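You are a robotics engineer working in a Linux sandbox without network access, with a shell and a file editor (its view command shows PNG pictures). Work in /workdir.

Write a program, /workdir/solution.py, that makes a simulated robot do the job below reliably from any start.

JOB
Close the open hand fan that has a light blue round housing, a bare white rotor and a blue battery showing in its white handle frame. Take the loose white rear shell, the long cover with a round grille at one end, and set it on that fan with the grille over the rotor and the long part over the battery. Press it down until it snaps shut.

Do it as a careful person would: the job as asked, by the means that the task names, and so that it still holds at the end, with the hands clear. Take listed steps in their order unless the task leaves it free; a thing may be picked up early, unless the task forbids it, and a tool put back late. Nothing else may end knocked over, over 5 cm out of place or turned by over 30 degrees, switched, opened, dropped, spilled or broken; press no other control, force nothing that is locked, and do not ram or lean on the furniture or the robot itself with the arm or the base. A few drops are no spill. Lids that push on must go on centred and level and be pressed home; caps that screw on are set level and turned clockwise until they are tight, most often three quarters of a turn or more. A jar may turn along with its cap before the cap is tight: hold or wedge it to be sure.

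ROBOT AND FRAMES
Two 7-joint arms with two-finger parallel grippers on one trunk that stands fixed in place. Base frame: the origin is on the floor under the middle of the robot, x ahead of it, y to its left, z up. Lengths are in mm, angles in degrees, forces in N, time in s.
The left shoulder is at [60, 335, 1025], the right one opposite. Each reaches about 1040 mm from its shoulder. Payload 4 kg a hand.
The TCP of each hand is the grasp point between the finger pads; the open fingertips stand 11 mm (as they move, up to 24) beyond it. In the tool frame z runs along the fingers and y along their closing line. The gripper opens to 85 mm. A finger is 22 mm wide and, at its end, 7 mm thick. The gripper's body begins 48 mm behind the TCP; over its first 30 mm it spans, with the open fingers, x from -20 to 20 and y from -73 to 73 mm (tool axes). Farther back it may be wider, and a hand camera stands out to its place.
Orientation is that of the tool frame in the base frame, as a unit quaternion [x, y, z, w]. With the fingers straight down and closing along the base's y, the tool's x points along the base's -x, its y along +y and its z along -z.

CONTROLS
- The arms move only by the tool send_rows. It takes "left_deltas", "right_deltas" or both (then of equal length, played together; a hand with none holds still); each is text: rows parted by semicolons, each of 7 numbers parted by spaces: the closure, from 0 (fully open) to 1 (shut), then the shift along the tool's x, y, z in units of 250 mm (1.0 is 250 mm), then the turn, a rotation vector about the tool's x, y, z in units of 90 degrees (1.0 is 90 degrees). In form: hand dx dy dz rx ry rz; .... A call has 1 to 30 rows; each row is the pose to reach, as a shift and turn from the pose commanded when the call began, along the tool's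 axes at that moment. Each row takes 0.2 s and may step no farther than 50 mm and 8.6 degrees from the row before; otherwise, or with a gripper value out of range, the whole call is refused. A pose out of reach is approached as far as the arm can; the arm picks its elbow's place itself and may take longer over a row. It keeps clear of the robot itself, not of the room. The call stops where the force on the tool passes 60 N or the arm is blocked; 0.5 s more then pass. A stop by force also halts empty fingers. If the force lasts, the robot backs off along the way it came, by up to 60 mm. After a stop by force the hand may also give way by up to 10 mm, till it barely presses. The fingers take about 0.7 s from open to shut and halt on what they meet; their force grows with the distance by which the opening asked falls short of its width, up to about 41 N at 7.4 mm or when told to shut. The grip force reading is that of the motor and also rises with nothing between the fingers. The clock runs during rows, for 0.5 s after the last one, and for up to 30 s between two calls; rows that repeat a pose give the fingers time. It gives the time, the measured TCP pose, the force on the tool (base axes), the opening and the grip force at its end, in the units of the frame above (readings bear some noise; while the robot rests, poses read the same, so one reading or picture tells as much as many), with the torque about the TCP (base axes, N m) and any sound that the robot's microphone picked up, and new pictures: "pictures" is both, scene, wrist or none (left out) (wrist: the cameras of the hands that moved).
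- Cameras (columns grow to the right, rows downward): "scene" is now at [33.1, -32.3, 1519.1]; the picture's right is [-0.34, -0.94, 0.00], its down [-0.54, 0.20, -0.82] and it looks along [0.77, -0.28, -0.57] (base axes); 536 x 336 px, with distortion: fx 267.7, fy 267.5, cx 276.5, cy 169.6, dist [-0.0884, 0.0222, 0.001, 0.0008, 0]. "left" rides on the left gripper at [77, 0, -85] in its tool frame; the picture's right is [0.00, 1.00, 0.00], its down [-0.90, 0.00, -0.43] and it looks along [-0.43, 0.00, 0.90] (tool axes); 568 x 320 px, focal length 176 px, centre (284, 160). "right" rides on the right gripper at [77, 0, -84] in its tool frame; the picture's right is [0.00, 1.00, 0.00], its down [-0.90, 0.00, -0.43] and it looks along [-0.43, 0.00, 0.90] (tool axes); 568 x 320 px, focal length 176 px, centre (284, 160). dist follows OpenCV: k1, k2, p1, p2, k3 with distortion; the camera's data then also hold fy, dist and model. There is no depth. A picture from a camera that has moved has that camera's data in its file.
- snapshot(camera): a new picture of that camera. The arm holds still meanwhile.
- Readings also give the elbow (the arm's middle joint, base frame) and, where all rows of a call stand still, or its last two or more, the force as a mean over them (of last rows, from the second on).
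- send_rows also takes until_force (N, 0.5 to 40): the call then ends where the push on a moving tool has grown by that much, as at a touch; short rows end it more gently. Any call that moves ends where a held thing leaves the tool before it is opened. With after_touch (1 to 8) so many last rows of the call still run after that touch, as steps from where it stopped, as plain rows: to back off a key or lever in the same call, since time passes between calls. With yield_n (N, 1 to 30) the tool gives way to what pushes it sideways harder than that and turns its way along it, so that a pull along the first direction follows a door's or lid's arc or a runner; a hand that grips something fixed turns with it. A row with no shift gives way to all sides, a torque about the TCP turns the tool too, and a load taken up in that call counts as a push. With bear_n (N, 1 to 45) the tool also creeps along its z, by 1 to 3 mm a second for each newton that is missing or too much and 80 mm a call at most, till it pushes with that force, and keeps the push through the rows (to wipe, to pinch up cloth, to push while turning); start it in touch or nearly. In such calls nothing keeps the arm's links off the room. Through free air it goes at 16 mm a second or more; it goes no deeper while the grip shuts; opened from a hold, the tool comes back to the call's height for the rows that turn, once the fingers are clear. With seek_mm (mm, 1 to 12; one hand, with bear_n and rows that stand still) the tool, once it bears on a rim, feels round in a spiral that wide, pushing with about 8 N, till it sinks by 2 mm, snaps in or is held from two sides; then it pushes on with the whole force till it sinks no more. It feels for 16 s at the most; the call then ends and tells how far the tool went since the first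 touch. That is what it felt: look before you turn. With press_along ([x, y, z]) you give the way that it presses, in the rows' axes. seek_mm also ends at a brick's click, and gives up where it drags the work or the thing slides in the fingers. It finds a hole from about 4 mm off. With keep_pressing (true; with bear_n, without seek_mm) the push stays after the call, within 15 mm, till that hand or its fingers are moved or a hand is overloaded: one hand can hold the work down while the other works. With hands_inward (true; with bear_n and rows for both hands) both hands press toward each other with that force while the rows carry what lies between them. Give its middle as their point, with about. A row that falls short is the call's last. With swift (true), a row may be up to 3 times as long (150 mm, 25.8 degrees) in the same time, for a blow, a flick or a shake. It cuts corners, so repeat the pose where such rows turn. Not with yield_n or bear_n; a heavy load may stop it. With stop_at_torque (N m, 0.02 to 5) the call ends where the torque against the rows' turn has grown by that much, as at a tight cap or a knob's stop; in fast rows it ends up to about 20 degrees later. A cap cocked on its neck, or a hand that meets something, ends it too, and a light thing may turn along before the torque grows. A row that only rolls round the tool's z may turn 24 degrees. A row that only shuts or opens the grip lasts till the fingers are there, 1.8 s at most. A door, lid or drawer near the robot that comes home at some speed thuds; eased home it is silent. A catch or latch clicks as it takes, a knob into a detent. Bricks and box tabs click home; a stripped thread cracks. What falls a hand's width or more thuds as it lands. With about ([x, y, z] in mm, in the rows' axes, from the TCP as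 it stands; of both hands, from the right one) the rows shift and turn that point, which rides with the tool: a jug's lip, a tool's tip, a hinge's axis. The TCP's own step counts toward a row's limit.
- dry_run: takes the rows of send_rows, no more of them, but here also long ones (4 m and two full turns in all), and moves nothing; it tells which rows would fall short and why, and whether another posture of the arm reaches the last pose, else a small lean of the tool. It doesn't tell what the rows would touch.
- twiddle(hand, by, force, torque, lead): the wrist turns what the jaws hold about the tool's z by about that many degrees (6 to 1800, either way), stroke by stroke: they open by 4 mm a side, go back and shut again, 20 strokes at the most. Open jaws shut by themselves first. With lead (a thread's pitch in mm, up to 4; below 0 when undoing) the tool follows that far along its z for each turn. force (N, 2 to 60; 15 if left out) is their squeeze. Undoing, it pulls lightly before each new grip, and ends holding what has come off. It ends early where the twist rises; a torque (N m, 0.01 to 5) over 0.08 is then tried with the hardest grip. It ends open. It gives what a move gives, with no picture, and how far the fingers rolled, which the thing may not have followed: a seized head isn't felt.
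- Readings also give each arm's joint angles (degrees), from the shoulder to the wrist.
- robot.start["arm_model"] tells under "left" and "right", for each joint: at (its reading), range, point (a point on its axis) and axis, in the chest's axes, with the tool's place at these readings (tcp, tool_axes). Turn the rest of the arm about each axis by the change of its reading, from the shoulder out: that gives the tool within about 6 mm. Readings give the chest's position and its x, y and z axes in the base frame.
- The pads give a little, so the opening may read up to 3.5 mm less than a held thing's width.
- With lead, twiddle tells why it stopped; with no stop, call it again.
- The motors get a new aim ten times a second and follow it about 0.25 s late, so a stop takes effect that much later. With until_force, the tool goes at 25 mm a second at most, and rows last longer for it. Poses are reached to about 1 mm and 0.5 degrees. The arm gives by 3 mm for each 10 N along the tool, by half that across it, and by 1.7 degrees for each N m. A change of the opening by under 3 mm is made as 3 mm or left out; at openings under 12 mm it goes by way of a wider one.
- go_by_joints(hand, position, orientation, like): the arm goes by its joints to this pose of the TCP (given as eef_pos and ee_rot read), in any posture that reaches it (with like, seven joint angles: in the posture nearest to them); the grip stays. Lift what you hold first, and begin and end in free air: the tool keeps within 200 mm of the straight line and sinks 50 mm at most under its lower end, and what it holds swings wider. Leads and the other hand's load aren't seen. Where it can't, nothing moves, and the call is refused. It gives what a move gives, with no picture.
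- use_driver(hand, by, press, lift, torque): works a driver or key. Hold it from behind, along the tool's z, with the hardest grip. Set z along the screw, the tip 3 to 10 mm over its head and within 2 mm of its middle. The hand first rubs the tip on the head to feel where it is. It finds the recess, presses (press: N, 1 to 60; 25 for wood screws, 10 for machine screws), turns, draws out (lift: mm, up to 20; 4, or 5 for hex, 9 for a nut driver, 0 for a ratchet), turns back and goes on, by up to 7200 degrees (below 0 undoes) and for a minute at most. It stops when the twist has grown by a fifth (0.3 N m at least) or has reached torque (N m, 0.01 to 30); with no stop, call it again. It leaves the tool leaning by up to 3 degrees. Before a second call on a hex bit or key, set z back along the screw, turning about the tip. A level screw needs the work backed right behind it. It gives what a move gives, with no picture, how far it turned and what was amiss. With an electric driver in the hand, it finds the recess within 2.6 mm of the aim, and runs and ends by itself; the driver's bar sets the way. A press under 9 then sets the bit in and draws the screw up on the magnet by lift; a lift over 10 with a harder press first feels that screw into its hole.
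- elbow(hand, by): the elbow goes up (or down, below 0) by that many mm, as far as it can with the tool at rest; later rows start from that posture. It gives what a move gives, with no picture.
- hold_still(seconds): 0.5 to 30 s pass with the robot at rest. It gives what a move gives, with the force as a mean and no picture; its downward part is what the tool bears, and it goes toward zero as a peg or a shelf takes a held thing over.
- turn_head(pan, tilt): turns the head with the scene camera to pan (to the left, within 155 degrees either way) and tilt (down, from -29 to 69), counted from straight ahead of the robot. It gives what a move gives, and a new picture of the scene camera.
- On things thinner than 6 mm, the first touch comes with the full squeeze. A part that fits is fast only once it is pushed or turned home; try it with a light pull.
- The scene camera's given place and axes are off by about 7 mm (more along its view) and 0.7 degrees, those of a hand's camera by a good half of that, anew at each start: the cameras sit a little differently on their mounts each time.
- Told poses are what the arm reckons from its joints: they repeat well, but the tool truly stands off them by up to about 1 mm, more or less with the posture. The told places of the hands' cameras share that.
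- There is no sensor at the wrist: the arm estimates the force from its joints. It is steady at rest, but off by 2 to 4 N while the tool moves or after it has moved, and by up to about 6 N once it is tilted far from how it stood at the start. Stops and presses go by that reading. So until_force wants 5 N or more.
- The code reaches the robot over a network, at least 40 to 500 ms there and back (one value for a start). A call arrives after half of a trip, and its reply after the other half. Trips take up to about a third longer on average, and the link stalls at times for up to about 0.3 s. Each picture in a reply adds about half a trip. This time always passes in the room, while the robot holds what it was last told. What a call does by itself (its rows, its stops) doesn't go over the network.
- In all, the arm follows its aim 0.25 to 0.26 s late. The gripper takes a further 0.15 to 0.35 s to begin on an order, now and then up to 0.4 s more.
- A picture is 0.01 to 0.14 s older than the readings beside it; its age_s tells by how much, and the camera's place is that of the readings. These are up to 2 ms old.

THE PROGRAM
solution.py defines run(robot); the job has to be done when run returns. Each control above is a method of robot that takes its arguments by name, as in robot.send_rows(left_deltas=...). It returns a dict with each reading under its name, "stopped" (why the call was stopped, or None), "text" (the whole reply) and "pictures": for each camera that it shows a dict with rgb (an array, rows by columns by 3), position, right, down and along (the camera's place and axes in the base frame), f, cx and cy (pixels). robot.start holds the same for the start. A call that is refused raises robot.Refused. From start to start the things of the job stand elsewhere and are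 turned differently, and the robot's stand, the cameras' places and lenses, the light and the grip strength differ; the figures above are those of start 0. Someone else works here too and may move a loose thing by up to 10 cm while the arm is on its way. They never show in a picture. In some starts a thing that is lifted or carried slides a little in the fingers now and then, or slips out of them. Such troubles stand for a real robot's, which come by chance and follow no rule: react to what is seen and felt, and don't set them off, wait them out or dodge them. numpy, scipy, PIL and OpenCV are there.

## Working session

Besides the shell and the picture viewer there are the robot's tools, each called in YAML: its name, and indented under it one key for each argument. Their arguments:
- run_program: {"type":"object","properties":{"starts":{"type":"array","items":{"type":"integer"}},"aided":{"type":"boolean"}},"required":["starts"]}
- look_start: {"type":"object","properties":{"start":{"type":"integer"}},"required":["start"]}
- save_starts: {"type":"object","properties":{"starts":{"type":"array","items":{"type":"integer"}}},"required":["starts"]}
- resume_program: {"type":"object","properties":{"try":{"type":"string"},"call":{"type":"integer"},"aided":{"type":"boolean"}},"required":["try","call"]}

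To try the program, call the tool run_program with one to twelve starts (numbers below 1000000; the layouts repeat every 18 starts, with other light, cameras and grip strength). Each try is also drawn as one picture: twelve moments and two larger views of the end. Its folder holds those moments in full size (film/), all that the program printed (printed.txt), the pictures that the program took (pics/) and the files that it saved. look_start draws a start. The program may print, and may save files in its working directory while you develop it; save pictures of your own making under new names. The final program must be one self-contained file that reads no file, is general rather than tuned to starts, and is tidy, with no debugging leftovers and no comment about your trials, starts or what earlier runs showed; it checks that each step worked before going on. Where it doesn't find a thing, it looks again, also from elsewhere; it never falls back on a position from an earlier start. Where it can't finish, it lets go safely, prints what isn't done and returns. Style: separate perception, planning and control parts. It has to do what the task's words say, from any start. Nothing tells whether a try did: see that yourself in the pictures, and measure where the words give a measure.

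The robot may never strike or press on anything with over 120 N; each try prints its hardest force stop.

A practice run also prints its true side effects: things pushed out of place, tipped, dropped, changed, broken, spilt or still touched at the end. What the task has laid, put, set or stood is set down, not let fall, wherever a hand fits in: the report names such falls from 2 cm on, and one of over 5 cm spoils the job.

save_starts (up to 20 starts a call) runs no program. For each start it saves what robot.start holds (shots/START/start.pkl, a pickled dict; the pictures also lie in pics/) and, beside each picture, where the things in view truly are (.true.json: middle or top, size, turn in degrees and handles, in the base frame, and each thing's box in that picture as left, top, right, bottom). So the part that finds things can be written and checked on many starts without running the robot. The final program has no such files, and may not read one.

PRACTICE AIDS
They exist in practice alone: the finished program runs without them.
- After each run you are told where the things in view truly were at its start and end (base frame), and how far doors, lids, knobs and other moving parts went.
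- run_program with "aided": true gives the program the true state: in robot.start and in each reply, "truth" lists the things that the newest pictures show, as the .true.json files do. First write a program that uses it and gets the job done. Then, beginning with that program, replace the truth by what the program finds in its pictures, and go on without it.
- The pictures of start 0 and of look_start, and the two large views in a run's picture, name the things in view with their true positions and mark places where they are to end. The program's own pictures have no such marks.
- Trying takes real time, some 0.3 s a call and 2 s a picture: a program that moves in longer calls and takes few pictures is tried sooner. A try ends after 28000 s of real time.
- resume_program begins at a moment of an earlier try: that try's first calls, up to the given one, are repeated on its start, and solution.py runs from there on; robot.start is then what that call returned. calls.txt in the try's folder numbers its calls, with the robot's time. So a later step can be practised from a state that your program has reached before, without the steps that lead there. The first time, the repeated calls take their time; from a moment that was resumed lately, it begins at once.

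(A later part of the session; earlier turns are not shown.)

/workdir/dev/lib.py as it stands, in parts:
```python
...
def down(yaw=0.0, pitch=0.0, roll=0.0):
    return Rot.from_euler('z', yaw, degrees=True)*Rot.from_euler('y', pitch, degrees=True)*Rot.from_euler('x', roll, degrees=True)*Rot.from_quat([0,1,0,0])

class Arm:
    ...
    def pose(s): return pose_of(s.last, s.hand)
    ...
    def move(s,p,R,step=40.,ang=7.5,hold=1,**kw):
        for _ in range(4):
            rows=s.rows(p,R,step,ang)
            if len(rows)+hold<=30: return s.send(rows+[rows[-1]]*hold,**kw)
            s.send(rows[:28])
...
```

run_program:
  starts: [2]
  aided: true

```text
start 2: the program ran to its end; ended at 53 s after 29 calls; force stops 0; side effects: none; picture: runs/003_start2/film.png
truly, at the start (base frame, mm): handle frame middle [786.0, -72.0, 781.0], turned -88.0 degrees; battery cell middle [751.0, -73.0, 777.0], turned -88.0 degrees; packed fan box middle [810.0, -255.0, 799.0], turned -90.0 degrees; rear shell middle [733.0, 120.0, 779.0], turned -90.0 degrees; fan rotor middle [836.0, -70.0, 796.0], turned to 0.0 degrees (shut 0.0, open 360.0); box lid middle [810.0, -411.0, 881.0], turned to 100.0 degrees (shut 0.0, open 170.0); open hand fan middle [838.0, -70.0, 776.0], turned -88.0 degrees; empty fan box middle [810.0, -365.0, 799.0], turned -90.0 degrees; driver lever middle [831.0, 303.0, 802.0], turned to -0.0 degrees (shut 0.0, open 7.0); electric screwdriver middle [822.0, 300.0, 778.0], turned -71.0 degrees
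truly, at the end (base frame, mm): handle frame middle [786.0, -72.0, 781.0], turned -88.0 degrees; motor plug middle [793.0, -65.0, 784.0], turned -88.0 degrees; motor lead middle [802.0, -74.0, 787.0]; battery cell middle [751.0, -73.0, 777.0], turned -88.0 degrees; fan rotor middle [836.0, -70.0, 796.0], turned to 0.0 degrees (shut 0.0, open 360.0); open hand fan middle [838.0, -70.0, 776.0], turned -88.0 degrees; rear shell middle [733.0, 120.0, 779.0], turned -90.0 degrees; packed fan box middle [810.0, -255.0, 799.0], turned -90.0 degrees; charger switch middle [969.0, -112.0, 787.0], turned to -0.0 degrees (shut 0.0, open 20.0); cell charger middle [995.0, -90.0, 780.0], turned -90.0 degrees; rubber stamp middle [970.0, -235.0, 798.0], turned -90.0 degrees; cell charger cord middle [1066.0, -50.0, 769.0]; empty fan box middle [810.0, -365.0, 799.0], turned -90.0 degrees; cell charger plug middle [1112.0, -10.0, 830.0], turned -90.0 degrees; air speed tester middle [1054.0, 142.0, 778.0], turned -90.0 degrees; third left small parts cabinet drawer middle [1075.0, -235.0, 862.0], slid to 0.0 (shut 0.0, open 125.0)
truly, parts that move: fan rotor turns from 0 (shut) to 360 (open) degrees: 0 at the start, 0 to 0 on the way, 0 at the end; box lid turns from 0 (shut) to 170 (open) degrees: 100 at the start, 100 to 100 on the way, 100 at the end; driver lever turns from 0 (shut) to 7 (open) degrees: -0 at the start, -0 to -0 on the way, -0 at the end; direction slide slides from 0 (shut) to 6 (open) mm: 0 at the start, 0 to 0 on the way, 0 at the end; charger switch turns from 0 (shut) to 20 (open) degrees: -0 at the start, -0 to -0 on the way, -0 at the end; driver bit turns from 0 (shut) to 360 (open) degrees: 0 at the start, 0 to 0 on the way, 0 at the end; third left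 small parts cabinet drawer slides from 0 (shut) to 125 (open) mm: 0 at the start, 0 to 0 on the way, 0 at the end
[727.8, 118.6, 849.9] [1.4, 81.7, -97.2, 40.1, 92.1, 96.7, 175.2]
shell_-90_0_850 None [733.  117.3 850. ] [727.9, 119.6, 849.3] [1.1, 81.1, -95.1, 40.5, 90.1, 95.8, 175.1]
shell_-90_-30_850 None [733. 165. 850.] [728.3, 120.5, 849.8] [0.9, 82.3, -99.2, 40.8, 93.6, 97.1, 175.1]
shell_-90_-45_835 None [733.  179.2 835. ] [728.3, 121.5, 849.1] [0.3, 82.4, -99.3, 41.6, 93.3, 96.7, 175.7]
shell_-90_0_880 None [733.  131.6 880. ] [728.3, 121.5, 849.2] [0.3, 82.4, -99.3, 41.6, 93.3, 96.7, 175.7]
shell_45_0_850 None [734.9 121.9 850. ] [734.4, 122.0, 850.3] [7.9, 81.6, -98.9, 24.1, 94.9, 101.1, 102.7]
shell_90_0_850 None [733.  122.7 850. ] [733.0, 122.7, 849.7] [7.9, 81.7, -98.9, 24.2, 94.8, 101.3, 58.1]
shell_90_-30_850 None [733.  75. 850.] [732.0, 109.1, 850.0] [22.2, 80.7, -92.0, 1.1, 100.0, 102.6, 68.4]
shell_45_0_900 None [718.1 105.1 900. ] [718.0, 105.0, 899.8] [9.6, 77.0, -95.9, 23.3, 90.2, 104.1, 101.2]
shell_0_0_900 None [711.9 120.  900. ] [711.7, 119.6, 900.1] [6.5, 77.7, -99.3, 28.9, 92.2, 105.5, 143.9]
fan_0_0_900 None [765.9 -72.  900. ] [724.3, 72.7, 899.8] [21.6, 76.5, -94.6, 1.5, 94.4, 103.5, 156.8]
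fan_0_0_850 None [789.7 -72.  850. ] [724.6, 68.9, 898.2] [22.0, 76.6, -94.5, 1.1, 94.4, 103.1, 156.8]
fan_0_25_880 None [818.2 -72.  880. ] [724.5, 68.1, 897.3] [22.1, 76.7, -94.5, 1.1, 94.4, 103.0, 156.7]
fan_0_-25_850 None [754.2 -72.  850. ] [753.8, -72.0, 850.7] [21.7, 81.3, -87.3, 33.9, 103.3, 81.7, 123.6]
fan_-45_0_850 None [788.6 -74.6 850. ] [763.9, -71.9, 850.7] [31.5, 81.5, -89.7, 4.3, 97.3, 82.8, 159.0]
fan_-90_0_850 None [786.  -75.7 850. ] [763.4, -71.4, 850.4] [31.6, 81.5, -90.0, 3.2, 96.6, 82.9, 163.7]
fan_-90_-30_850 None [786.  -29.9 850. ] [769.5, -58.3, 849.4] [16.3, 83.0, -96.8, 27.7, 94.6, 79.0, 175.1]
fan_-90_-45_835 None [786.  -18.4 835. ] [769.1, -57.5, 849.7] [15.5, 83.2, -97.1, 28.8, 94.2, 78.6, 175.8]
fan_-90_0_880 None [786.  -61.4 880. ] [768.1, -57.3, 849.9] [14.8, 83.2, -96.9, 30.5, 94.4, 78.3, 175.3]
fan_45_0_850 None [788.6 -69.4 850. ] [772.5, -59.7, 849.9] [29.0, 81.5, -93.5, 1.1, 93.4, 82.2, 167.0]
fan_90_0_850 None [786.  -68.3 850. ] [771.9, -59.8, 849.3] [29.4, 81.5, -92.7, 1.1, 93.5, 82.3, 162.7]
fan_90_-30_850 None [ 786.  -114.1  850. ] [771.8, -62.2, 848.6] [30.2, 81.6, -90.3, 2.5, 94.6, 82.1, 153.1]
fan_45_0_900 None [771.8 -86.2 900. ] [770.6, -62.4, 849.9] [30.2, 81.5, -90.0, 2.9, 94.7, 82.4, 151.7]
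fan_0_0_900 None [765.9 -72.  900. ] [769.5, -62.4, 850.8] [30.9, 81.4, -90.1, 1.1, 94.5, 82.7, 152.3]
```

```bash
cd /workdir && ls runs/003_start2 runs/003_start2/pics | head -30; head -12 runs/003_start2/printed.txt; cat > dev/sheet.py <<'EOF'
import sys,pickle,cv2,numpy as np
def sheet(ims,out,cols=3,scale=1.0,labels=None):
    ims=[cv2.resize(i,None,fx=scale,fy=scale,interpolation=cv2.INTER_CUBIC) if scale!=1 else i.copy() for i in ims]
    if labels:
        for i,l in zip(ims,labels): cv2.putText(i,str(l),(5,18),0,0.55,(255,255,0),1,cv2.LINE_AA)
    while len(ims)%cols: ims.append(np.zeros_like(ims[0]))
    im=np.vstack([np.hstack(ims[i:i+cols]) for i in range(0,len(ims),cols)])
    cv2.imwrite(out,im[:,:,::-1])
EOF
python3 -c "
import sys; sys.path.insert(0,'dev')
from sheet import *
S=pickle.load(open('runs/003_start2/shots.pkl','rb'))
sheet([s[1]['rgb'] for s in S[:14]],'dev/a.png',3,1,[s[0] for s in S[:14]])
sheet([s[1]['rgb'] for s in S[14:]],'dev/b.png',3,1,[s[0] for s in S[14:]])
for t in S[-1][2]: print(t)
"
```

```text
runs/003_start2:
calls.txt
film
film.png
pics
printed.txt
shots.pkl
solution.py

runs/003_start2/pics:
000_left.json
000_left.png
000_right.json
000_right.png
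000_scene.json
000_scene.png
002_left.json
002_left.png
004_left.json
004_left.png
005_left.json
005_left.png
006_left.json
006_left.png
008_left.json
008_left.png
009_left.json
009_left.png
010_left.json
010_left.png
shell_0_0_900 None [711.9 120.  900. ] [711.5, 119.9, 899.2] [8.0, 67.5, -51.0, 29.8, 46.0, 92.5, 149.3]
shell_0_0_850 None [735.7 120.  850. ] [735.6, 120.0, 850.4] [10.2, 73.7, -49.2, 22.2, 46.6, 91.3, 153.2]
shell_0_25_880 None [765.2 120.  880. ] [738.2, 119.8, 852.3] [14.8, 77.8, -48.3, 7.5, 46.8, 99.0, 159.5]
shell_0_-25_850 None [698.8 120.  850. ] [698.7, 120.5, 850.8] [0.3, 53.0, -42.2, 80.7, 63.8, 47.0, 114.9]
shell_-45_0_850 None [734.9 118.1 850. ] [727.8, 118.6, 849.9] [1.4, 81.7, -97.2, 40.1, 92.1, 96.7, 175.2]
shell_-90_0_850 None [733.  117.3 850. ] [727.9, 119.6, 849.3] [1.1, 81.1, -95.1, 40.5, 90.1, 95.8, 175.1]
shell_-90_-30_850 None [733. 165. 850.] [728.3, 120.5, 849.8] [0.9, 82.3, -99.2, 40.8, 93.6, 97.1, 175.1]
shell_-90_-45_835 None [733.  179.2 835. ] [728.3, 121.5, 849.1] [0.3, 82.4, -99.3, 41.6, 93.3, 96.7, 175.7]
shell_-90_0_880 None [733.  131.6 880. ] [728.3, 121.5, 849.2] [0.3, 82.4, -99.3, 41.6, 93.3, 96.7, 175.7]
shell_45_0_850 None [734.9 121.9 850. ] [734.4, 122.0, 850.3] [7.9, 81.6, -98.9, 24.1, 94.9, 101.1, 102.7]
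shell_90_0_850 None [733.  122.7 850. ] [733.0, 122.7, 849.7] [7.9, 81.7, -98.9, 24.2, 94.8, 101.3, 58.1]
shell_90_-30_850 None [733.  75. 850.] [732.0, 109.1, 850.0] [22.2, 80.7, -92.0, 1.1, 100.0, 102.6, 68.4]
{'name': 'handle frame', 'centre': [786.0, -72.0, 781.0], 'size': [54.0, 157.0, 21.0], 'yaw': -88.0, 'tilt': 7, 'foot_top_z': [760.0, 801.0]}
{'name': 'motor plug', 'centre': [793.0, -65.0, 784.0], 'size': [6.0, 8.0, 6.0], 'yaw': -88.0, 'tilt': 7, 'foot_top_z': [781.0, 787.0]}
{'name': 'motor lead', 'centre': [802.0, -74.0, 787.0], 'corners': [[817.0, -71.0, 777.0], [792.0, -65.0, 787.0], [789.0, -75.0, 788.0], [817.0, -71.0, 777.0]], 'top_z': 790.0}
{'name': 'battery cell', 'centre': [751.0, -73.0, 777.0], 'size': [18.0, 65.0, 18.0], 'yaw': -88.0, 'tilt': 7, 'foot_top_z': [764.0, 790.0]}
{'name': 'fan rotor', 'centre': [836.0, -70.0, 796.0], 'moves': 'turns', 'axis': [-0.13, 0.0, 0.99], 'pivot': [836.0, -70.0, 793.0], 'now': 0.0, 'shut_open': [0.0, 360.0]}
{'name': 'open hand fan', 'centre': [838.0, -70.0, 776.0], 'size': [59.0, 59.0, 26.0], 'yaw': -88.0, 'tilt': 7, 'foot_top_z': [760.0, 793.0]}
{'name': 'rear shell', 'centre': [733.0, 120.0, 779.0], 'size': [62.0, 160.0, 48.0], 'yaw': -90.0, 'tilt': 6, 'foot_top_z': [746.0, 811.0]}
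{'name': 'packed fan box', 'centre': [810.0, -255.0, 799.0], 'size': [78.0, 205.0, 78.0], 'yaw': -90.0, 'tilt': 0, 'foot_top_z': [760.0, 838.0]}
{'name': 'charger switch', 'centre': [969.0, -112.0, 787.0], 'moves': 'turns', 'axis': [1.0, 0.0, 0.0], 'pivot': [969.0, -112.0, 786.0], 'now': -0.0, 'shut_open': [0.0, 20.0]}
{'name': 'cell charger', 'centre': [995.0, -90.0, 780.0], 'size': [100.0, 90.0, 40.0], 'yaw': -90.0, 'tilt': 0, 'foot_top_z': [760.0, 800.0]}
{'name': 'rubber stamp', 'centre': [970.0, -235.0, 798.0], 'size': [58.0, 31.0, 76.0], 'yaw': -90.0, 'tilt': 0, 'foot_top_z': [760.0, 835.0], 'handles': [[970.0, -235.0, 820.0]]}
{'name': 'cell charger cord', 'centre': [1066.0, -50.0, 769.0], 'corners': [[1103.0, -12.0, 786.0], [1090.0, -10.0, 764.0], [1040.0, -120.0, 772.0], [1040.0, -120.0, 772.0]], 'top_z': 800.0}
{'name': 'empty fan box', 'centre': [810.0, -365.0, 799.0], 'size': [78.0, 205.0, 78.0], 'yaw': -90.0, 'tilt': 0, 'foot_top_z': [760.0, 838.0]}
{'name': 'cell charger plug', 'centre': [1112.0, -10.0, 830.0], 'size': [36.0, 40.0, 43.0], 'yaw': -90.0, 'tilt': 90, 'foot_top_z': [810.0, 850.0]}
{'name': 'air speed tester', 'centre': [1054.0, 142.0, 778.0], 'size': [166.0, 207.0, 36.0], 'yaw': -90.0, 'tilt': 0, 'foot_top_z': [760.0, 796.0]}
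{'name': 'third left small parts cabinet drawer', 'centre': [1075.0, -235.0, 862.0], 'handles': [[992.0, -235.0, 877.0]], 'moves': 'slides', 'axis': [-1.0, 0.0, 0.0], 'now': 0.0, 'shut_open': [0.0, 125.0]}
```

View /workdir/dev/a.png

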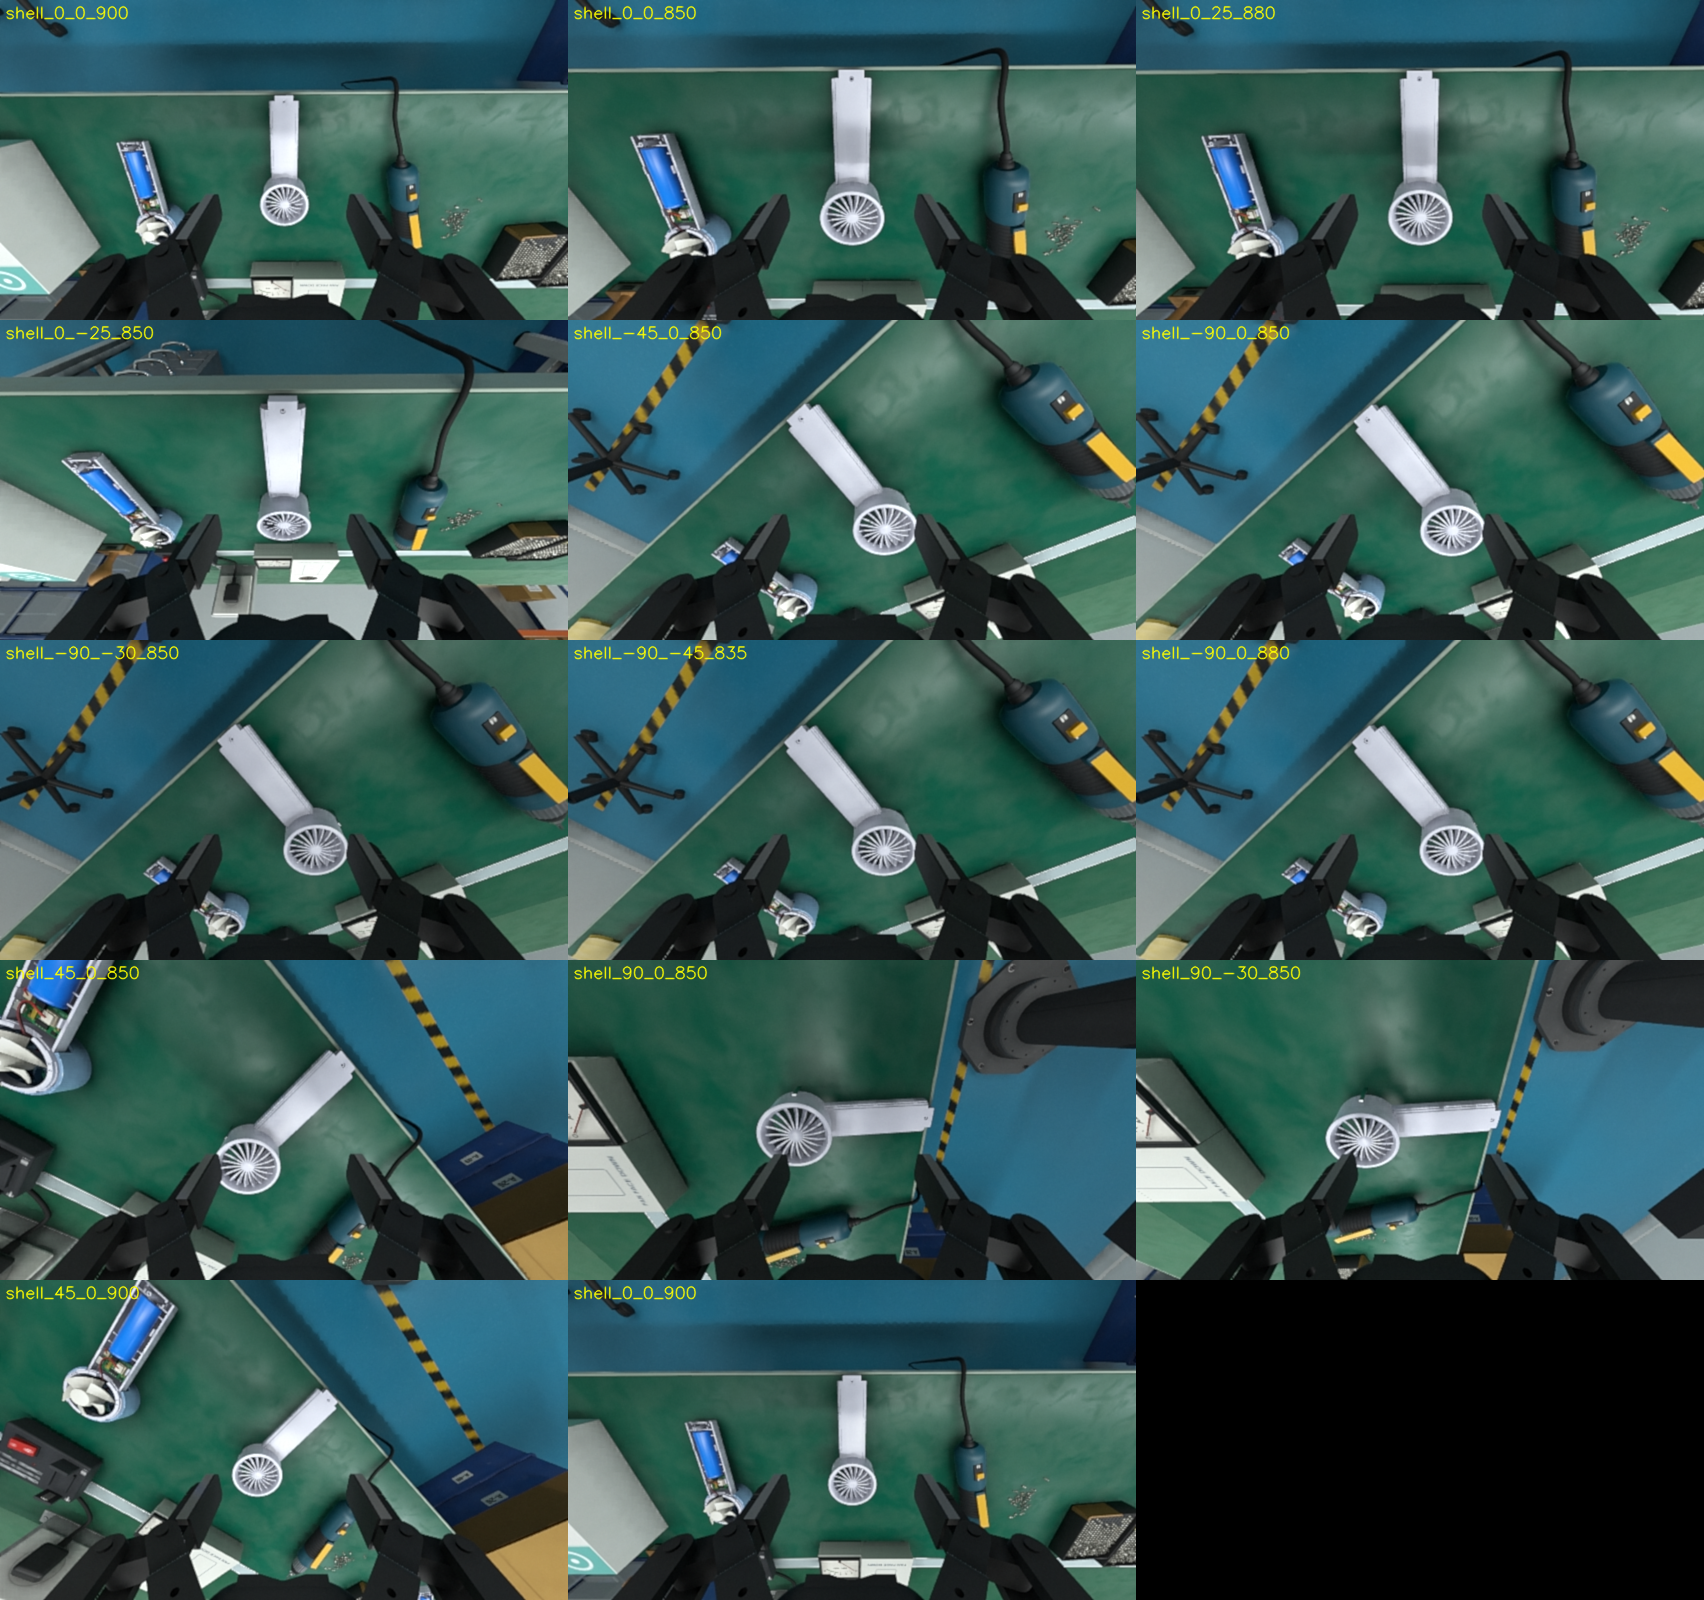

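View /workdir/dev/b.png

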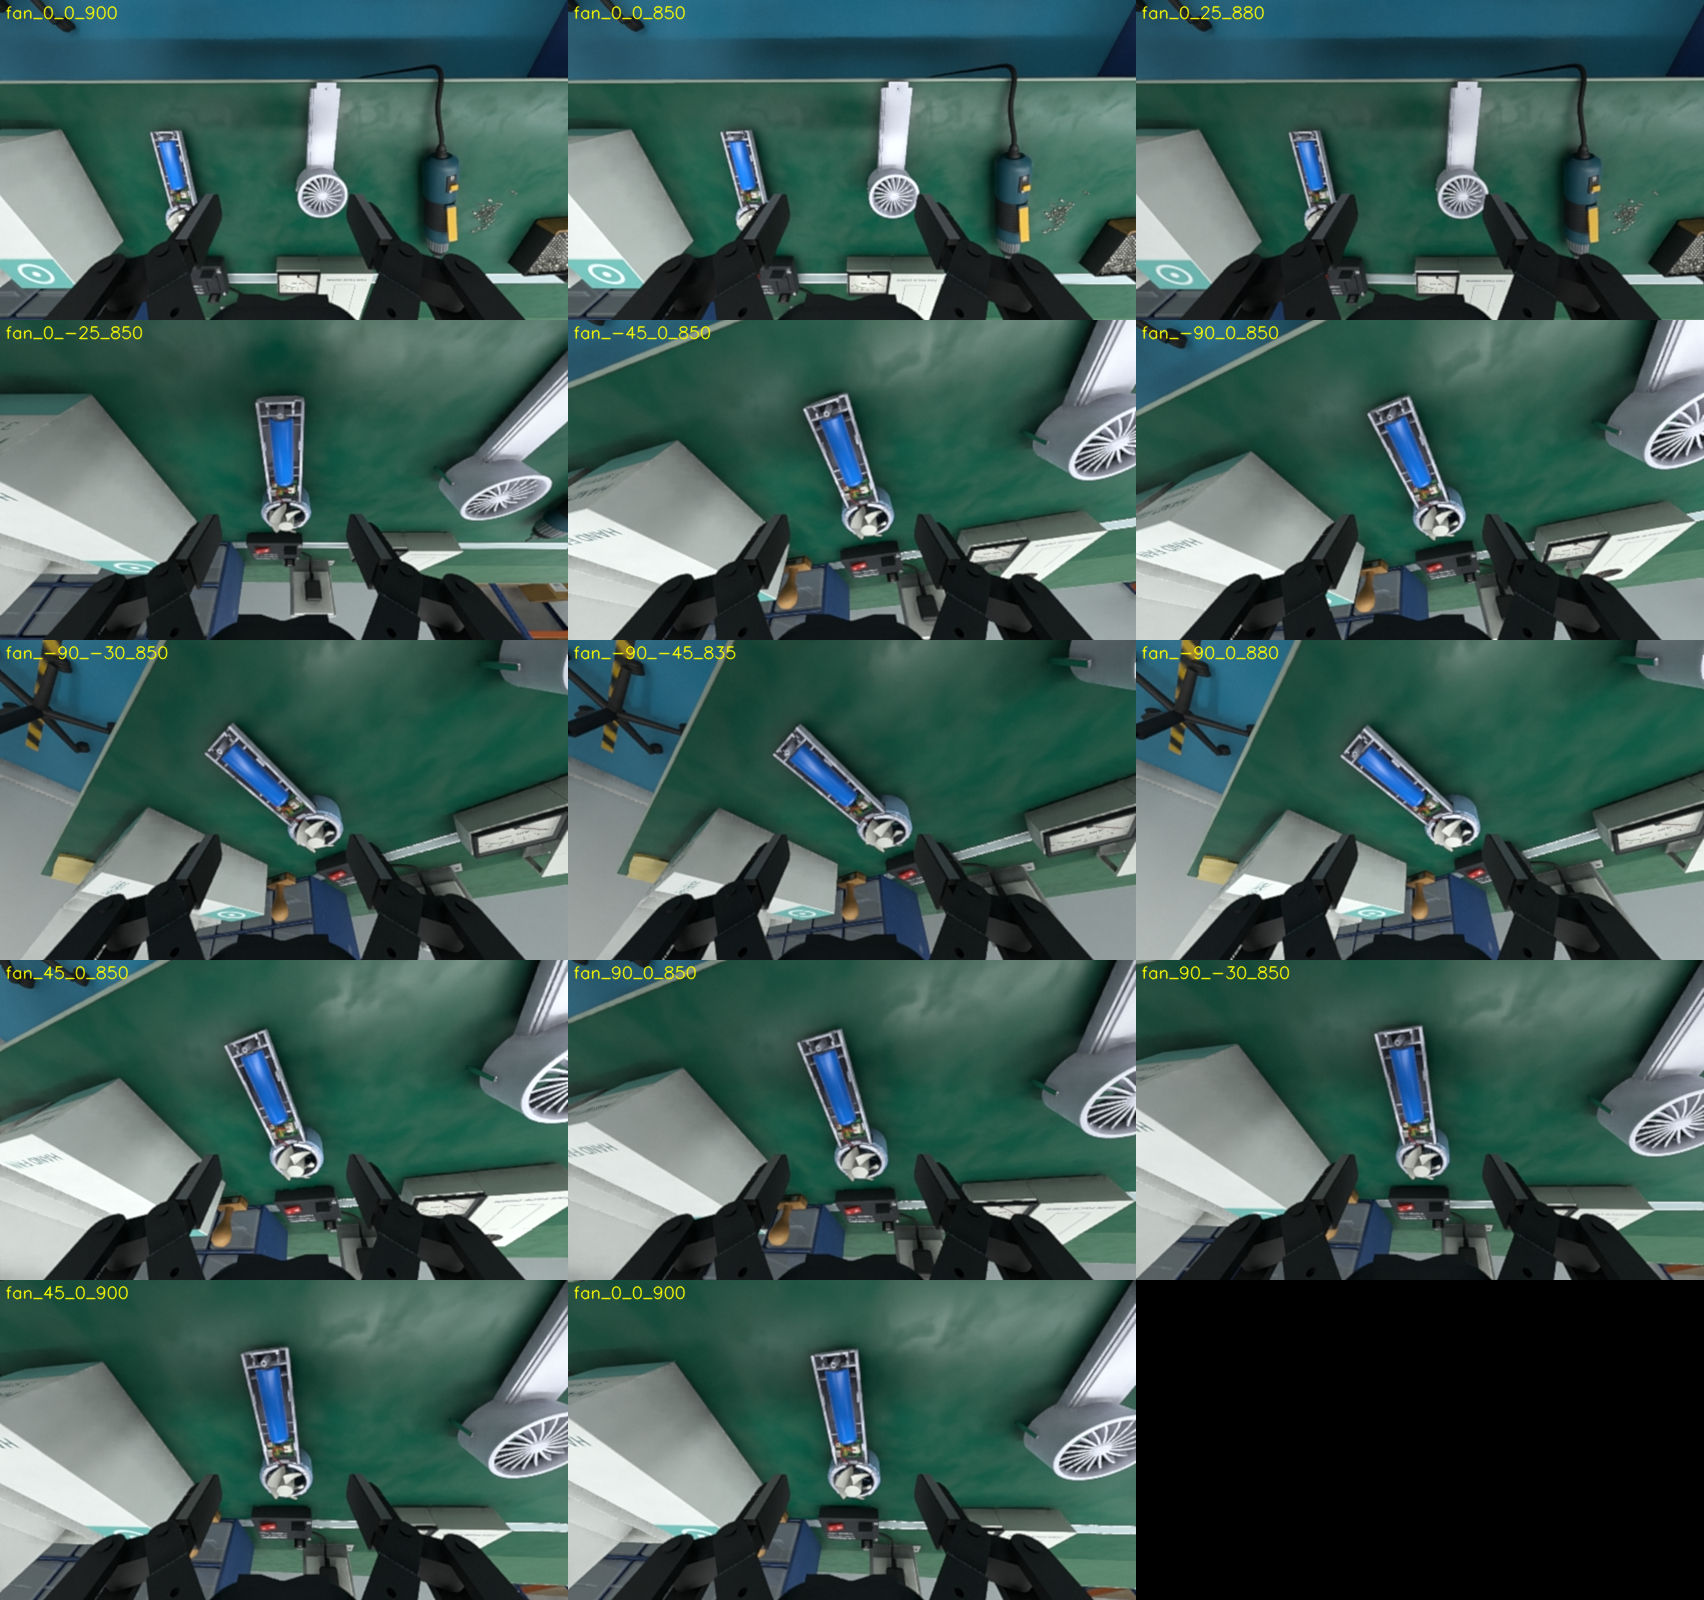

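```bash
cd /workdir && cat > dev/kin.py <<'EOF'
import numpy as np
from scipy.spatial.transform import Rotation as Rot
from scipy.optimize import least_squares
class Kin:
    def __init__(s,start,hand):
        m=start['arm_model'][hand]
        s.at=np.array(m['at']); s.rng=np.array(m['range']); s.pt=np.array(m['point']); s.ax=np.array(m['axis'])
        s.ax/=np.linalg.norm(s.ax,axis=1)[:,None]
        s.tcp=np.array(m['tcp']); s.Rt=np.array(m['tool_axes']).T
        s.c=np.array(start['chest position']); s.C=np.array(start['chest axes']).T
    def fk(s,q,all=False):
        R=np.eye(3); t=np.zeros(3); pts=[]
        for i in range(7):
            pts.append(s.c+s.C@(R@s.pt[i]+t))
            Ri=Rot.from_rotvec(s.ax[i]*(q[i]-s.at[i]),degrees=True).as_matrix()
            t=t+R@(s.pt[i]-Ri@s.pt[i]); R=R@Ri
        p=s.c+s.C@(R@s.tcp+t); M=s.C@R@s.Rt
        return (p,M,pts) if all else (p,M)
    def ik(s,p,R,q0=None):
        q0=s.at if q0 is None else q0
        Rm=R.as_matrix()
        def f(q):
            a,M=s.fk(q)
            return np.r_[a-p,Rot.from_matrix(M.T@Rm).as_rotvec(degrees=True)*3,(q-q0)*0.003]
        r=least_squares(f,np.clip(q0,s.rng[:,0]+1,s.rng[:,1]-1),bounds=(s.rng[:,0],s.rng[:,1]))
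        return r.x,np.linalg.norm(r.fun[:6])
EOF
python3 -c "
import sys; sys.path.insert(0,'dev')
from kin import *; from lib import *
st=pickle.load(open('shots/2/start.pkl','rb'))
for h in ('left','right'):
    k=Kin(st,h); print(k.fk(k.at)[0],st[h+'_eef_pos'])
    p,M,pts=k.fk(k.at,True); print(np.round(pts,1))
    print(np.linalg.norm(pts[3]-pts[1]),np.linalg.norm(pts[5]-pts[3]),np.linalg.norm(p-pts[5]))
    for name,P in (('fanhead-122',[836,-120,815]),('fanhead-22',[836,-20,815]),('shellhead70',[783,70,790]),('shellhead170',[783,170,790]),('fanmid-122',[780,-122,795]),('fanmid-22',[780,-22,795]),('shellmid70',[727,70,775]),('shellmid170',[727,170,775])):
        print(h,name,[ (pi,np.round(k.ik(np.array(P),down(0,-pi)*Rot.from_euler('z',-170,degrees=True),k.at-[0,0,0,0,0,0,170])[0][3])) for pi in (0,10,20,25,30,40,45)])
"
```

```text
[ 487.04826  241.20258 1065.7    ] [486.9, 241.3, 1065.7]
[[  60.   330.   896.4]
 [  57.4  334.7 1024.8]
 [ 152.   394.1 1203.2]
 [ 246.2  443.6 1384.8]
 [ 404.7  308.1 1379.5]
 [ 486.8  241.4 1375.2]
 [ 486.9  241.2 1207.7]]
420.83803523468026 314.44087512795784 309.5001292406888
left fanhead-122 [(0, np.float64(2.0)), (10, np.float64(2.0)), (20, np.float64(2.0)), (25, np.float64(2.0)), (30, np.float64(2.0)), (40, np.float64(9.0)), (45, np.float64(25.0))]
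left fanhead-22 [(0, np.float64(2.0)), (10, np.float64(2.0)), (20, np.float64(2.0)), (25, np.float64(2.0)), (30, np.float64(26.0)), (40, np.float64(46.0)), (45, np.float64(53.0))]
left shellhead70 [(0, np.float64(2.0)), (10, np.float64(21.0)), (20, np.float64(47.0)), (25, np.float64(56.0)), (30, np.float64(63.0)), (40, np.float64(74.0)), (45, np.float64(79.0))]
left shellhead170 [(0, np.float64(2.0)), (10, np.float64(39.0)), (20, np.float64(58.0)), (25, np.float64(66.0)), (30, np.float64(73.0)), (40, np.float64(83.0)), (45, np.float64(88.0))]
left fanmid-122 [(0, np.float64(2.0)), (10, np.float64(2.0)), (20, np.float64(2.0)), (25, np.float64(2.0)), (30, np.float64(19.0)), (40, np.float64(40.0)), (45, np.float64(46.0))]
left fanmid-22 [(0, np.float64(2.0)), (10, np.float64(2.0)), (20, np.float64(29.0)), (25, np.float64(41.0)), (30, np.float64(49.0)), (40, np.float64(62.0)), (45, np.float64(67.0))]
left shellmid70 [(0, np.float64(24.0)), (10, np.float64(49.0)), (20, np.float64(65.0)), (25, np.float64(71.0)), (30, np.float64(77.0)), (40, np.float64(86.0)), (45, np.float64(90.0))]
left shellmid170 [(0, np.float64(40.0)), (10, np.float64(60.0)), (20, np.float64(74.0)), (25, np.float64(80.0)), (30, np.float64(86.0)), (40, np.float64(95.0)), (45, np.float64(99.0))]
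[ 516.56626 -168.80334 1029.     ] [516.7, -169.0, 1029.0]
[[  59.8 -330.   896.4]
 [  59.1 -335.3 1024.8]
 [ 168.3 -355.1 1203.7]
 [ 274.8 -363.7 1385. ]
 [ 434.1 -232.4 1355. ]
 [ 516.6 -168.1 1338.5]
 [ 516.6 -168.4 1171.1]]
420.7985526271392 314.389096291729 309.50079159837316
right fanhead-122 [(0, np.float64(2.0)), (10, np.float64(2.0)), (20, np.float64(31.0)), (25, np.float64(43.0)), (30, np.float64(53.0)), (40, np.float64(67.0)), (45, np.float64(72.0))]
right fanhead-22 [(0, np.float64(2.0)), (10, np.float64(2.0)), (20, np.float64(2.0)), (25, np.float64(23.0)), (30, np.float64(37.0)), (40, np.float64(54.0)), (45, np.float64(60.0))]
right shellhead70 [(0, np.float64(2.0)), (10, np.float64(2.0)), (20, np.float64(2.0)), (25, np.float64(26.0)), (30, np.float64(37.0)), (40, np.float64(53.0)), (45, np.float64(58.0))]
right shellhead170 [(0, np.float64(2.0)), (10, np.float64(2.0)), (20, np.float64(2.0)), (25, np.float64(2.0)), (30, np.float64(2.0)), (40, np.float64(19.0)), (45, np.float64(30.0))]
right fanmid-122 [(0, np.float64(2.0)), (10, np.float64(34.0)), (20, np.float64(55.0)), (25, np.float64(63.0)), (30, np.float64(70.0)), (40, np.float64(80.0)), (45, np.float64(85.0))]
right fanmid-22 [(0, np.float64(2.0)), (10, np.float64(2.0)), (20, np.float64(40.0)), (25, np.float64(50.0)), (30, np.float64(57.0)), (40, np.float64(70.0)), (45, np.float64(74.0))]
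right shellmid70 [(0, np.float64(2.0)), (10, np.float64(5.0)), (20, np.float64(40.0)), (25, np.float64(49.0)), (30, np.float64(56.0)), (40, np.float64(67.0)), (45, np.float64(70.0))]
right shellmid170 [(0, np.float64(2.0)), (10, np.float64(2.0)), (20, np.float64(2.0)), (25, np.float64(6.0)), (30, np.float64(26.0)), (40, np.float64(43.0)), (45, np.float64(48.0))]
```

```bash
cd /workdir && cat >> dev/lib.py <<'EOF'
def tool(yaw,lean,flip=False,roll=0.0):
    R=down(yaw,-lean,roll)
    return R*Rot.from_euler('z',180,degrees=True) if flip else R
def from_cam(c,R): return np.array(c,float)-R.apply([77,0,-85])
EOF
cat > dev/explore2.py <<'EOF'
def run(robot):
    L=Arm(robot,'left'); Rr=Arm(robot,'right')
    shots=[]
    def shot(a,tag,c,R,cam=True,pic=True):
        p=from_cam(c,R) if cam else np.array(c,float)
        r=a.move(p,R,hold=2,pictures='wrist' if pic else 'none')
        print(tag,r['stopped'],np.round(p,1),r[a.hand+'_eef_pos'],r[a.hand+'_joint angles'])
        if pic: shots.append((tag,r['pictures'][a.hand],r.get('truth')))
    p,R=Rr.pose(); Rr.move([400,-400,1080],R)
    for a,tag,c,R,cam in PLAN(L,Rr):
        shot(a,tag,c,R,cam,cam)
    pickle.dump(shots,open('shots.pkl','wb'))
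def PLAN(L,Rr):
    return [
     (L,'',[700,120,950],tool(0,40),False),
     (L,'shell front',[610,120,810],tool(0,58),True),
     (L,'',[740,120,920],tool(-30,50),False),
     (L,'shell -45',[690,195,810],tool(-45,58),True),
     (L,'',[740,100,920],tool(-70,50),False),
     (L,'shell side L',[735,215,803],tool(-88,60),True),
     (L,'shell side L head',[775,200,803],tool(-88,60),True),
     (L,'',[760,50,930],tool(-88,60),False),
     (L,'',[790,-80,930],tool(-88,60),False),
     (L,'fan side L',[790,25,803],tool(-88,60),True),
     (L,'fan side L head',[830,0,803],tool(-88,60),True),
     (L,'fan side L tail',[740,-10,803],tool(-88,60),True),
     (L,'fan side L high',[800,-5,850],tool(-88,40),True),
     (L,'',[720,80,950],tool(-20,30),False),
     (L,'',[720,120,950],tool(90,0,roll=20),False),
     (L,'',[720,120,950],tool(0,25,True),False),
     (L,'shell top',[735,120,945],tool(0,25,True),True),
     (L,'shell top head',[783,120,945],tool(0,25,True),True),
     (L,'shell top tail',[680,120,905],tool(0,25,True),True),
     (L,'',[680,120,950],tool(0,25,True),False),
     (L,'',[500,350,1050],tool(0,25,True),False),
     (Rr,'',[650,-100,950],tool(0,40),False),
     (Rr,'fan front',[660,-72,810],tool(0,58),True),
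     (Rr,'fan front2',[730,-72,830],tool(0,45),True),
     (Rr,'',[780,-50,930],tool(30,50),False),
     (Rr,'fan 45',[750,-135,815],tool(45,56),True),
     (Rr,'',[760,-30,950],tool(60,55),False),
     (Rr,'',[740,140,930],tool(85,60),False),
     (Rr,'shell side R',[735,25,803],tool(85,60),True),
     (Rr,'shell side R head',[780,45,803],tool(85,60),True),
     (Rr,'shell side R tail',[690,65,803],tool(85,60),True),
     (Rr,'',[720,130,950],tool(85,60),False),
     (Rr,'',[700,-60,950],tool(90,0,roll=20),False),
     (Rr,'',[720,-72,950],tool(0,25,True),False),
     (Rr,'fan top',[790,-72,945],tool(0,25,True),True),
     (Rr,'fan top head',[836,-72,940],tool(0,25,True),True),
     (Rr,'fan top tail',[730,-72,925],tool(0,25,True),True),
     (Rr,'',[700,-72,950],tool(0,25,True),False),
    ]
EOF
cat dev/lib.py dev/explore2.py > solution.py; python3 -c "
import sys; sys.path.insert(0,'dev')
from kin import *; from solution import *
st=pickle.load(open('shots/2/start.pkl','rb'))
K={h:Kin(st,h) for h in ('left','right')}; q={h:K[h].at for h in K}
for h,tag,c,R,cam in PLAN('left','right'):
    p=from_cam(c,R) if cam else np.array(c,float)
    q[h],e=K[h].ik(p,R,q[h]); print(h,tag,np.round(p),np.round(q[h]),round(e,1), np.round(R.apply([0,0,1]),2))
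"
```

```text
left  [700. 120. 950.] [ -7.  48. -59.  91.  88.  54.  96.] 0.0 [ 0.64  0.   -0.77]
left shell front [723. 120. 830.] [ -5.  69. -55. 104. 139.  69.  58.] 0.0 [ 0.85  0.   -0.53]
left  [740. 120. 920.] [ -9.  45. -33.  96. 138.   5.  68.] 0.0 [ 0.66 -0.38 -0.64]
left shell -45 [770. 115. 830.] [-26.  72. -55.  89. 161.   5.  84.] 0.0 [ 0.6  -0.6  -0.53]
left  [740. 100. 920.] [-20.  61. -47.  69. 170. -40.  77.] 0.0 [ 0.26 -0.72 -0.64]
left shell side L [739. 103. 827.] [-19.  82. -52.  47. 171. -62.  99.] 0.0 [ 0.03 -0.87 -0.5 ]
left shell side L head [779.  88. 827.] [-11.  87. -52.  28. 171. -72.  96.] 0.0 [ 0.03 -0.87 -0.5 ]
left  [760.  50. 930.] [-11.  76. -52.  38. 170. -68.  89.] 0.0 [ 0.03 -0.87 -0.5 ]
left  [790. -80. 930.] [ 11.  86. -54.   2. 175. -79.  80.] 1.0 [ 0.03 -0.87 -0.5 ]
left fan side L [794. -87. 827.] [ 11.  94. -55.   2. 175. -74.  87.] 3.0 [ 0.03 -0.87 -0.5 ]
left fan side L head [ 834. -112.  827.] [ 13.  94. -55.   2. 175. -66.  86.] 25.5 [ 0.03 -0.87 -0.5 ]
left fan side L tail [ 744. -122.  827.] [  4.  86. -56.  34. 175. -53.  87.] 0.0 [ 0.03 -0.87 -0.5 ]
left fan side L high [ 804. -119.  834.] [ 21.  87. 137.   2.   6. -73.  70.] 21.9 [ 0.02 -0.64 -0.77]
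left  [720.  80. 950.] [  44.   94.  141.   77.   47. -113.   29.] 0.0 [ 0.47 -0.17 -0.87]
left  [720. 120. 950.] [  17.   72.  141.    2.   33. -115. -109.] 47.0 [-0.34  0.   -0.94]
left  [720. 120. 950.] [  42.   93.  143.   71.   57. -113. -169.] 0.0 [ 0.42  0.   -0.91]
left shell top [701. 120. 835.] [  46.  106.  139.   83.   52. -109. -167.] 0.0 [ 0.42  0.   -0.91]
left shell top head [749. 120. 835.] [  42.  103.  138.   72.   51. -104. -171.] 0.0 [ 0.42  0.   -0.91]
left shell top tail [646. 120. 795.] [  52.  113.  138.   96.   52. -112. -164.] 0.0 [ 0.42  0.   -0.91]
left  [680. 120. 950.] [  46.   94.  143.   80.   60. -117. -164.] 0.0 [ 0.42  0.   -0.91]
left  [ 500.  350. 1050.] [  42.   68.  137.  110.  104. -117. -105.] 0.0 [ 0.42  0.   -0.91]
right  [ 650. -100.  950.] [  6.  36. -37.  98.  78.  41.  90.] 0.0 [ 0.64  0.   -0.77]
right fan front [773. -72. 830.] [ 10.  63. -35.  90. 130.  52.  53.] 0.0 [ 0.85  0.   -0.53]
right fan front2 [845. -72. 824.] [  5.  70. -48.  64. 101.  46.  98.] 0.0 [ 0.71  0.   -0.71]
right  [780. -50. 930.] [-12.  60. -59.  83.  97.  28. 123.] 0.0 [ 0.66  0.38 -0.64]
right fan 45 [830. -55. 831.] [ -7.  67. -33.  71. 113.  -9. 113.] 0.0 [ 0.59  0.59 -0.56]
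right  [760. -30. 950.] [ -3.  51. -22.  74. 127. -32.  95.] 0.0 [ 0.41  0.71 -0.57]
right  [740. 140. 930.] [ 11.  69. -20.  40. 134. -56.  91.] 0.0 [ 0.08  0.86 -0.5 ]
right shell side R [745. 137. 827.] [ 11.  78. -21.  39. 133. -53. 100.] 0.0 [ 0.08  0.86 -0.5 ]
right shell side R head [790. 157. 827.] [ 20.  93. 121.   2.   1. -68.  80.] 3.0 [ 0.08  0.86 -0.5 ]
right shell side R tail [700. 177. 827.] [ 42. 105. 120.  53.  -1. -95.  77.] 0.0 [ 0.08  0.86 -0.5 ]
right  [720. 130. 950.] [  36.   94.  123.   51.    2. -103.   72.] 0.0 [ 0.08  0.86 -0.5 ]
right  [700. -60. 950.] [  22.   72.  141.    2.   31. -114.   65.] 46.5 [-0.34  0.   -0.94]
right  [720. -72. 950.] [  39.   95.  158.   64.   41. -117.  175.] 6.6 [ 0.42  0.   -0.91]
right fan top [756. -72. 835.] [  38.  105.  154.   64.   37. -107.  175.] 0.0 [ 0.42  0.   -0.91]
right fan top head [802. -72. 830.] [ 34. 101. 154.  50.  36. -99. 172.] 0.0 [ 0.42  0.   -0.91]
right fan top tail [696. -72. 815.] [  41.  113.  159.   79.   35. -115.  175.] 0.0 [ 0.42  0.   -0.91]
right  [700. -72. 950.] [  43.   95.  155.   66.   47. -117.  175.] 17.1 [ 0.42  0.   -0.91]
```

```bash
cd /workdir && sed -i "s/tool(90,0,roll=20)/tool(0,30)*Rot.from_euler('z',-90,degrees=True)/; s/,803\]/,808]/; s/\[790,-80,930\]/[760,-60,930]/; s/\[790,25,808\]/[775,25,808]/; s/\[830,0,808\],tool(-88,60)/[790,5,808],tool(-70,60)/; s/\[800,-5,850\],tool(-88,40)/[760,5,850],tool(-70,45)/; s/\[780,45,808\],tool(85,60)/[760,45,808],tool(80,60)/" dev/explore2.py && cat dev/lib.py dev/explore2.py > solution.py
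```

```text
(no output)
```

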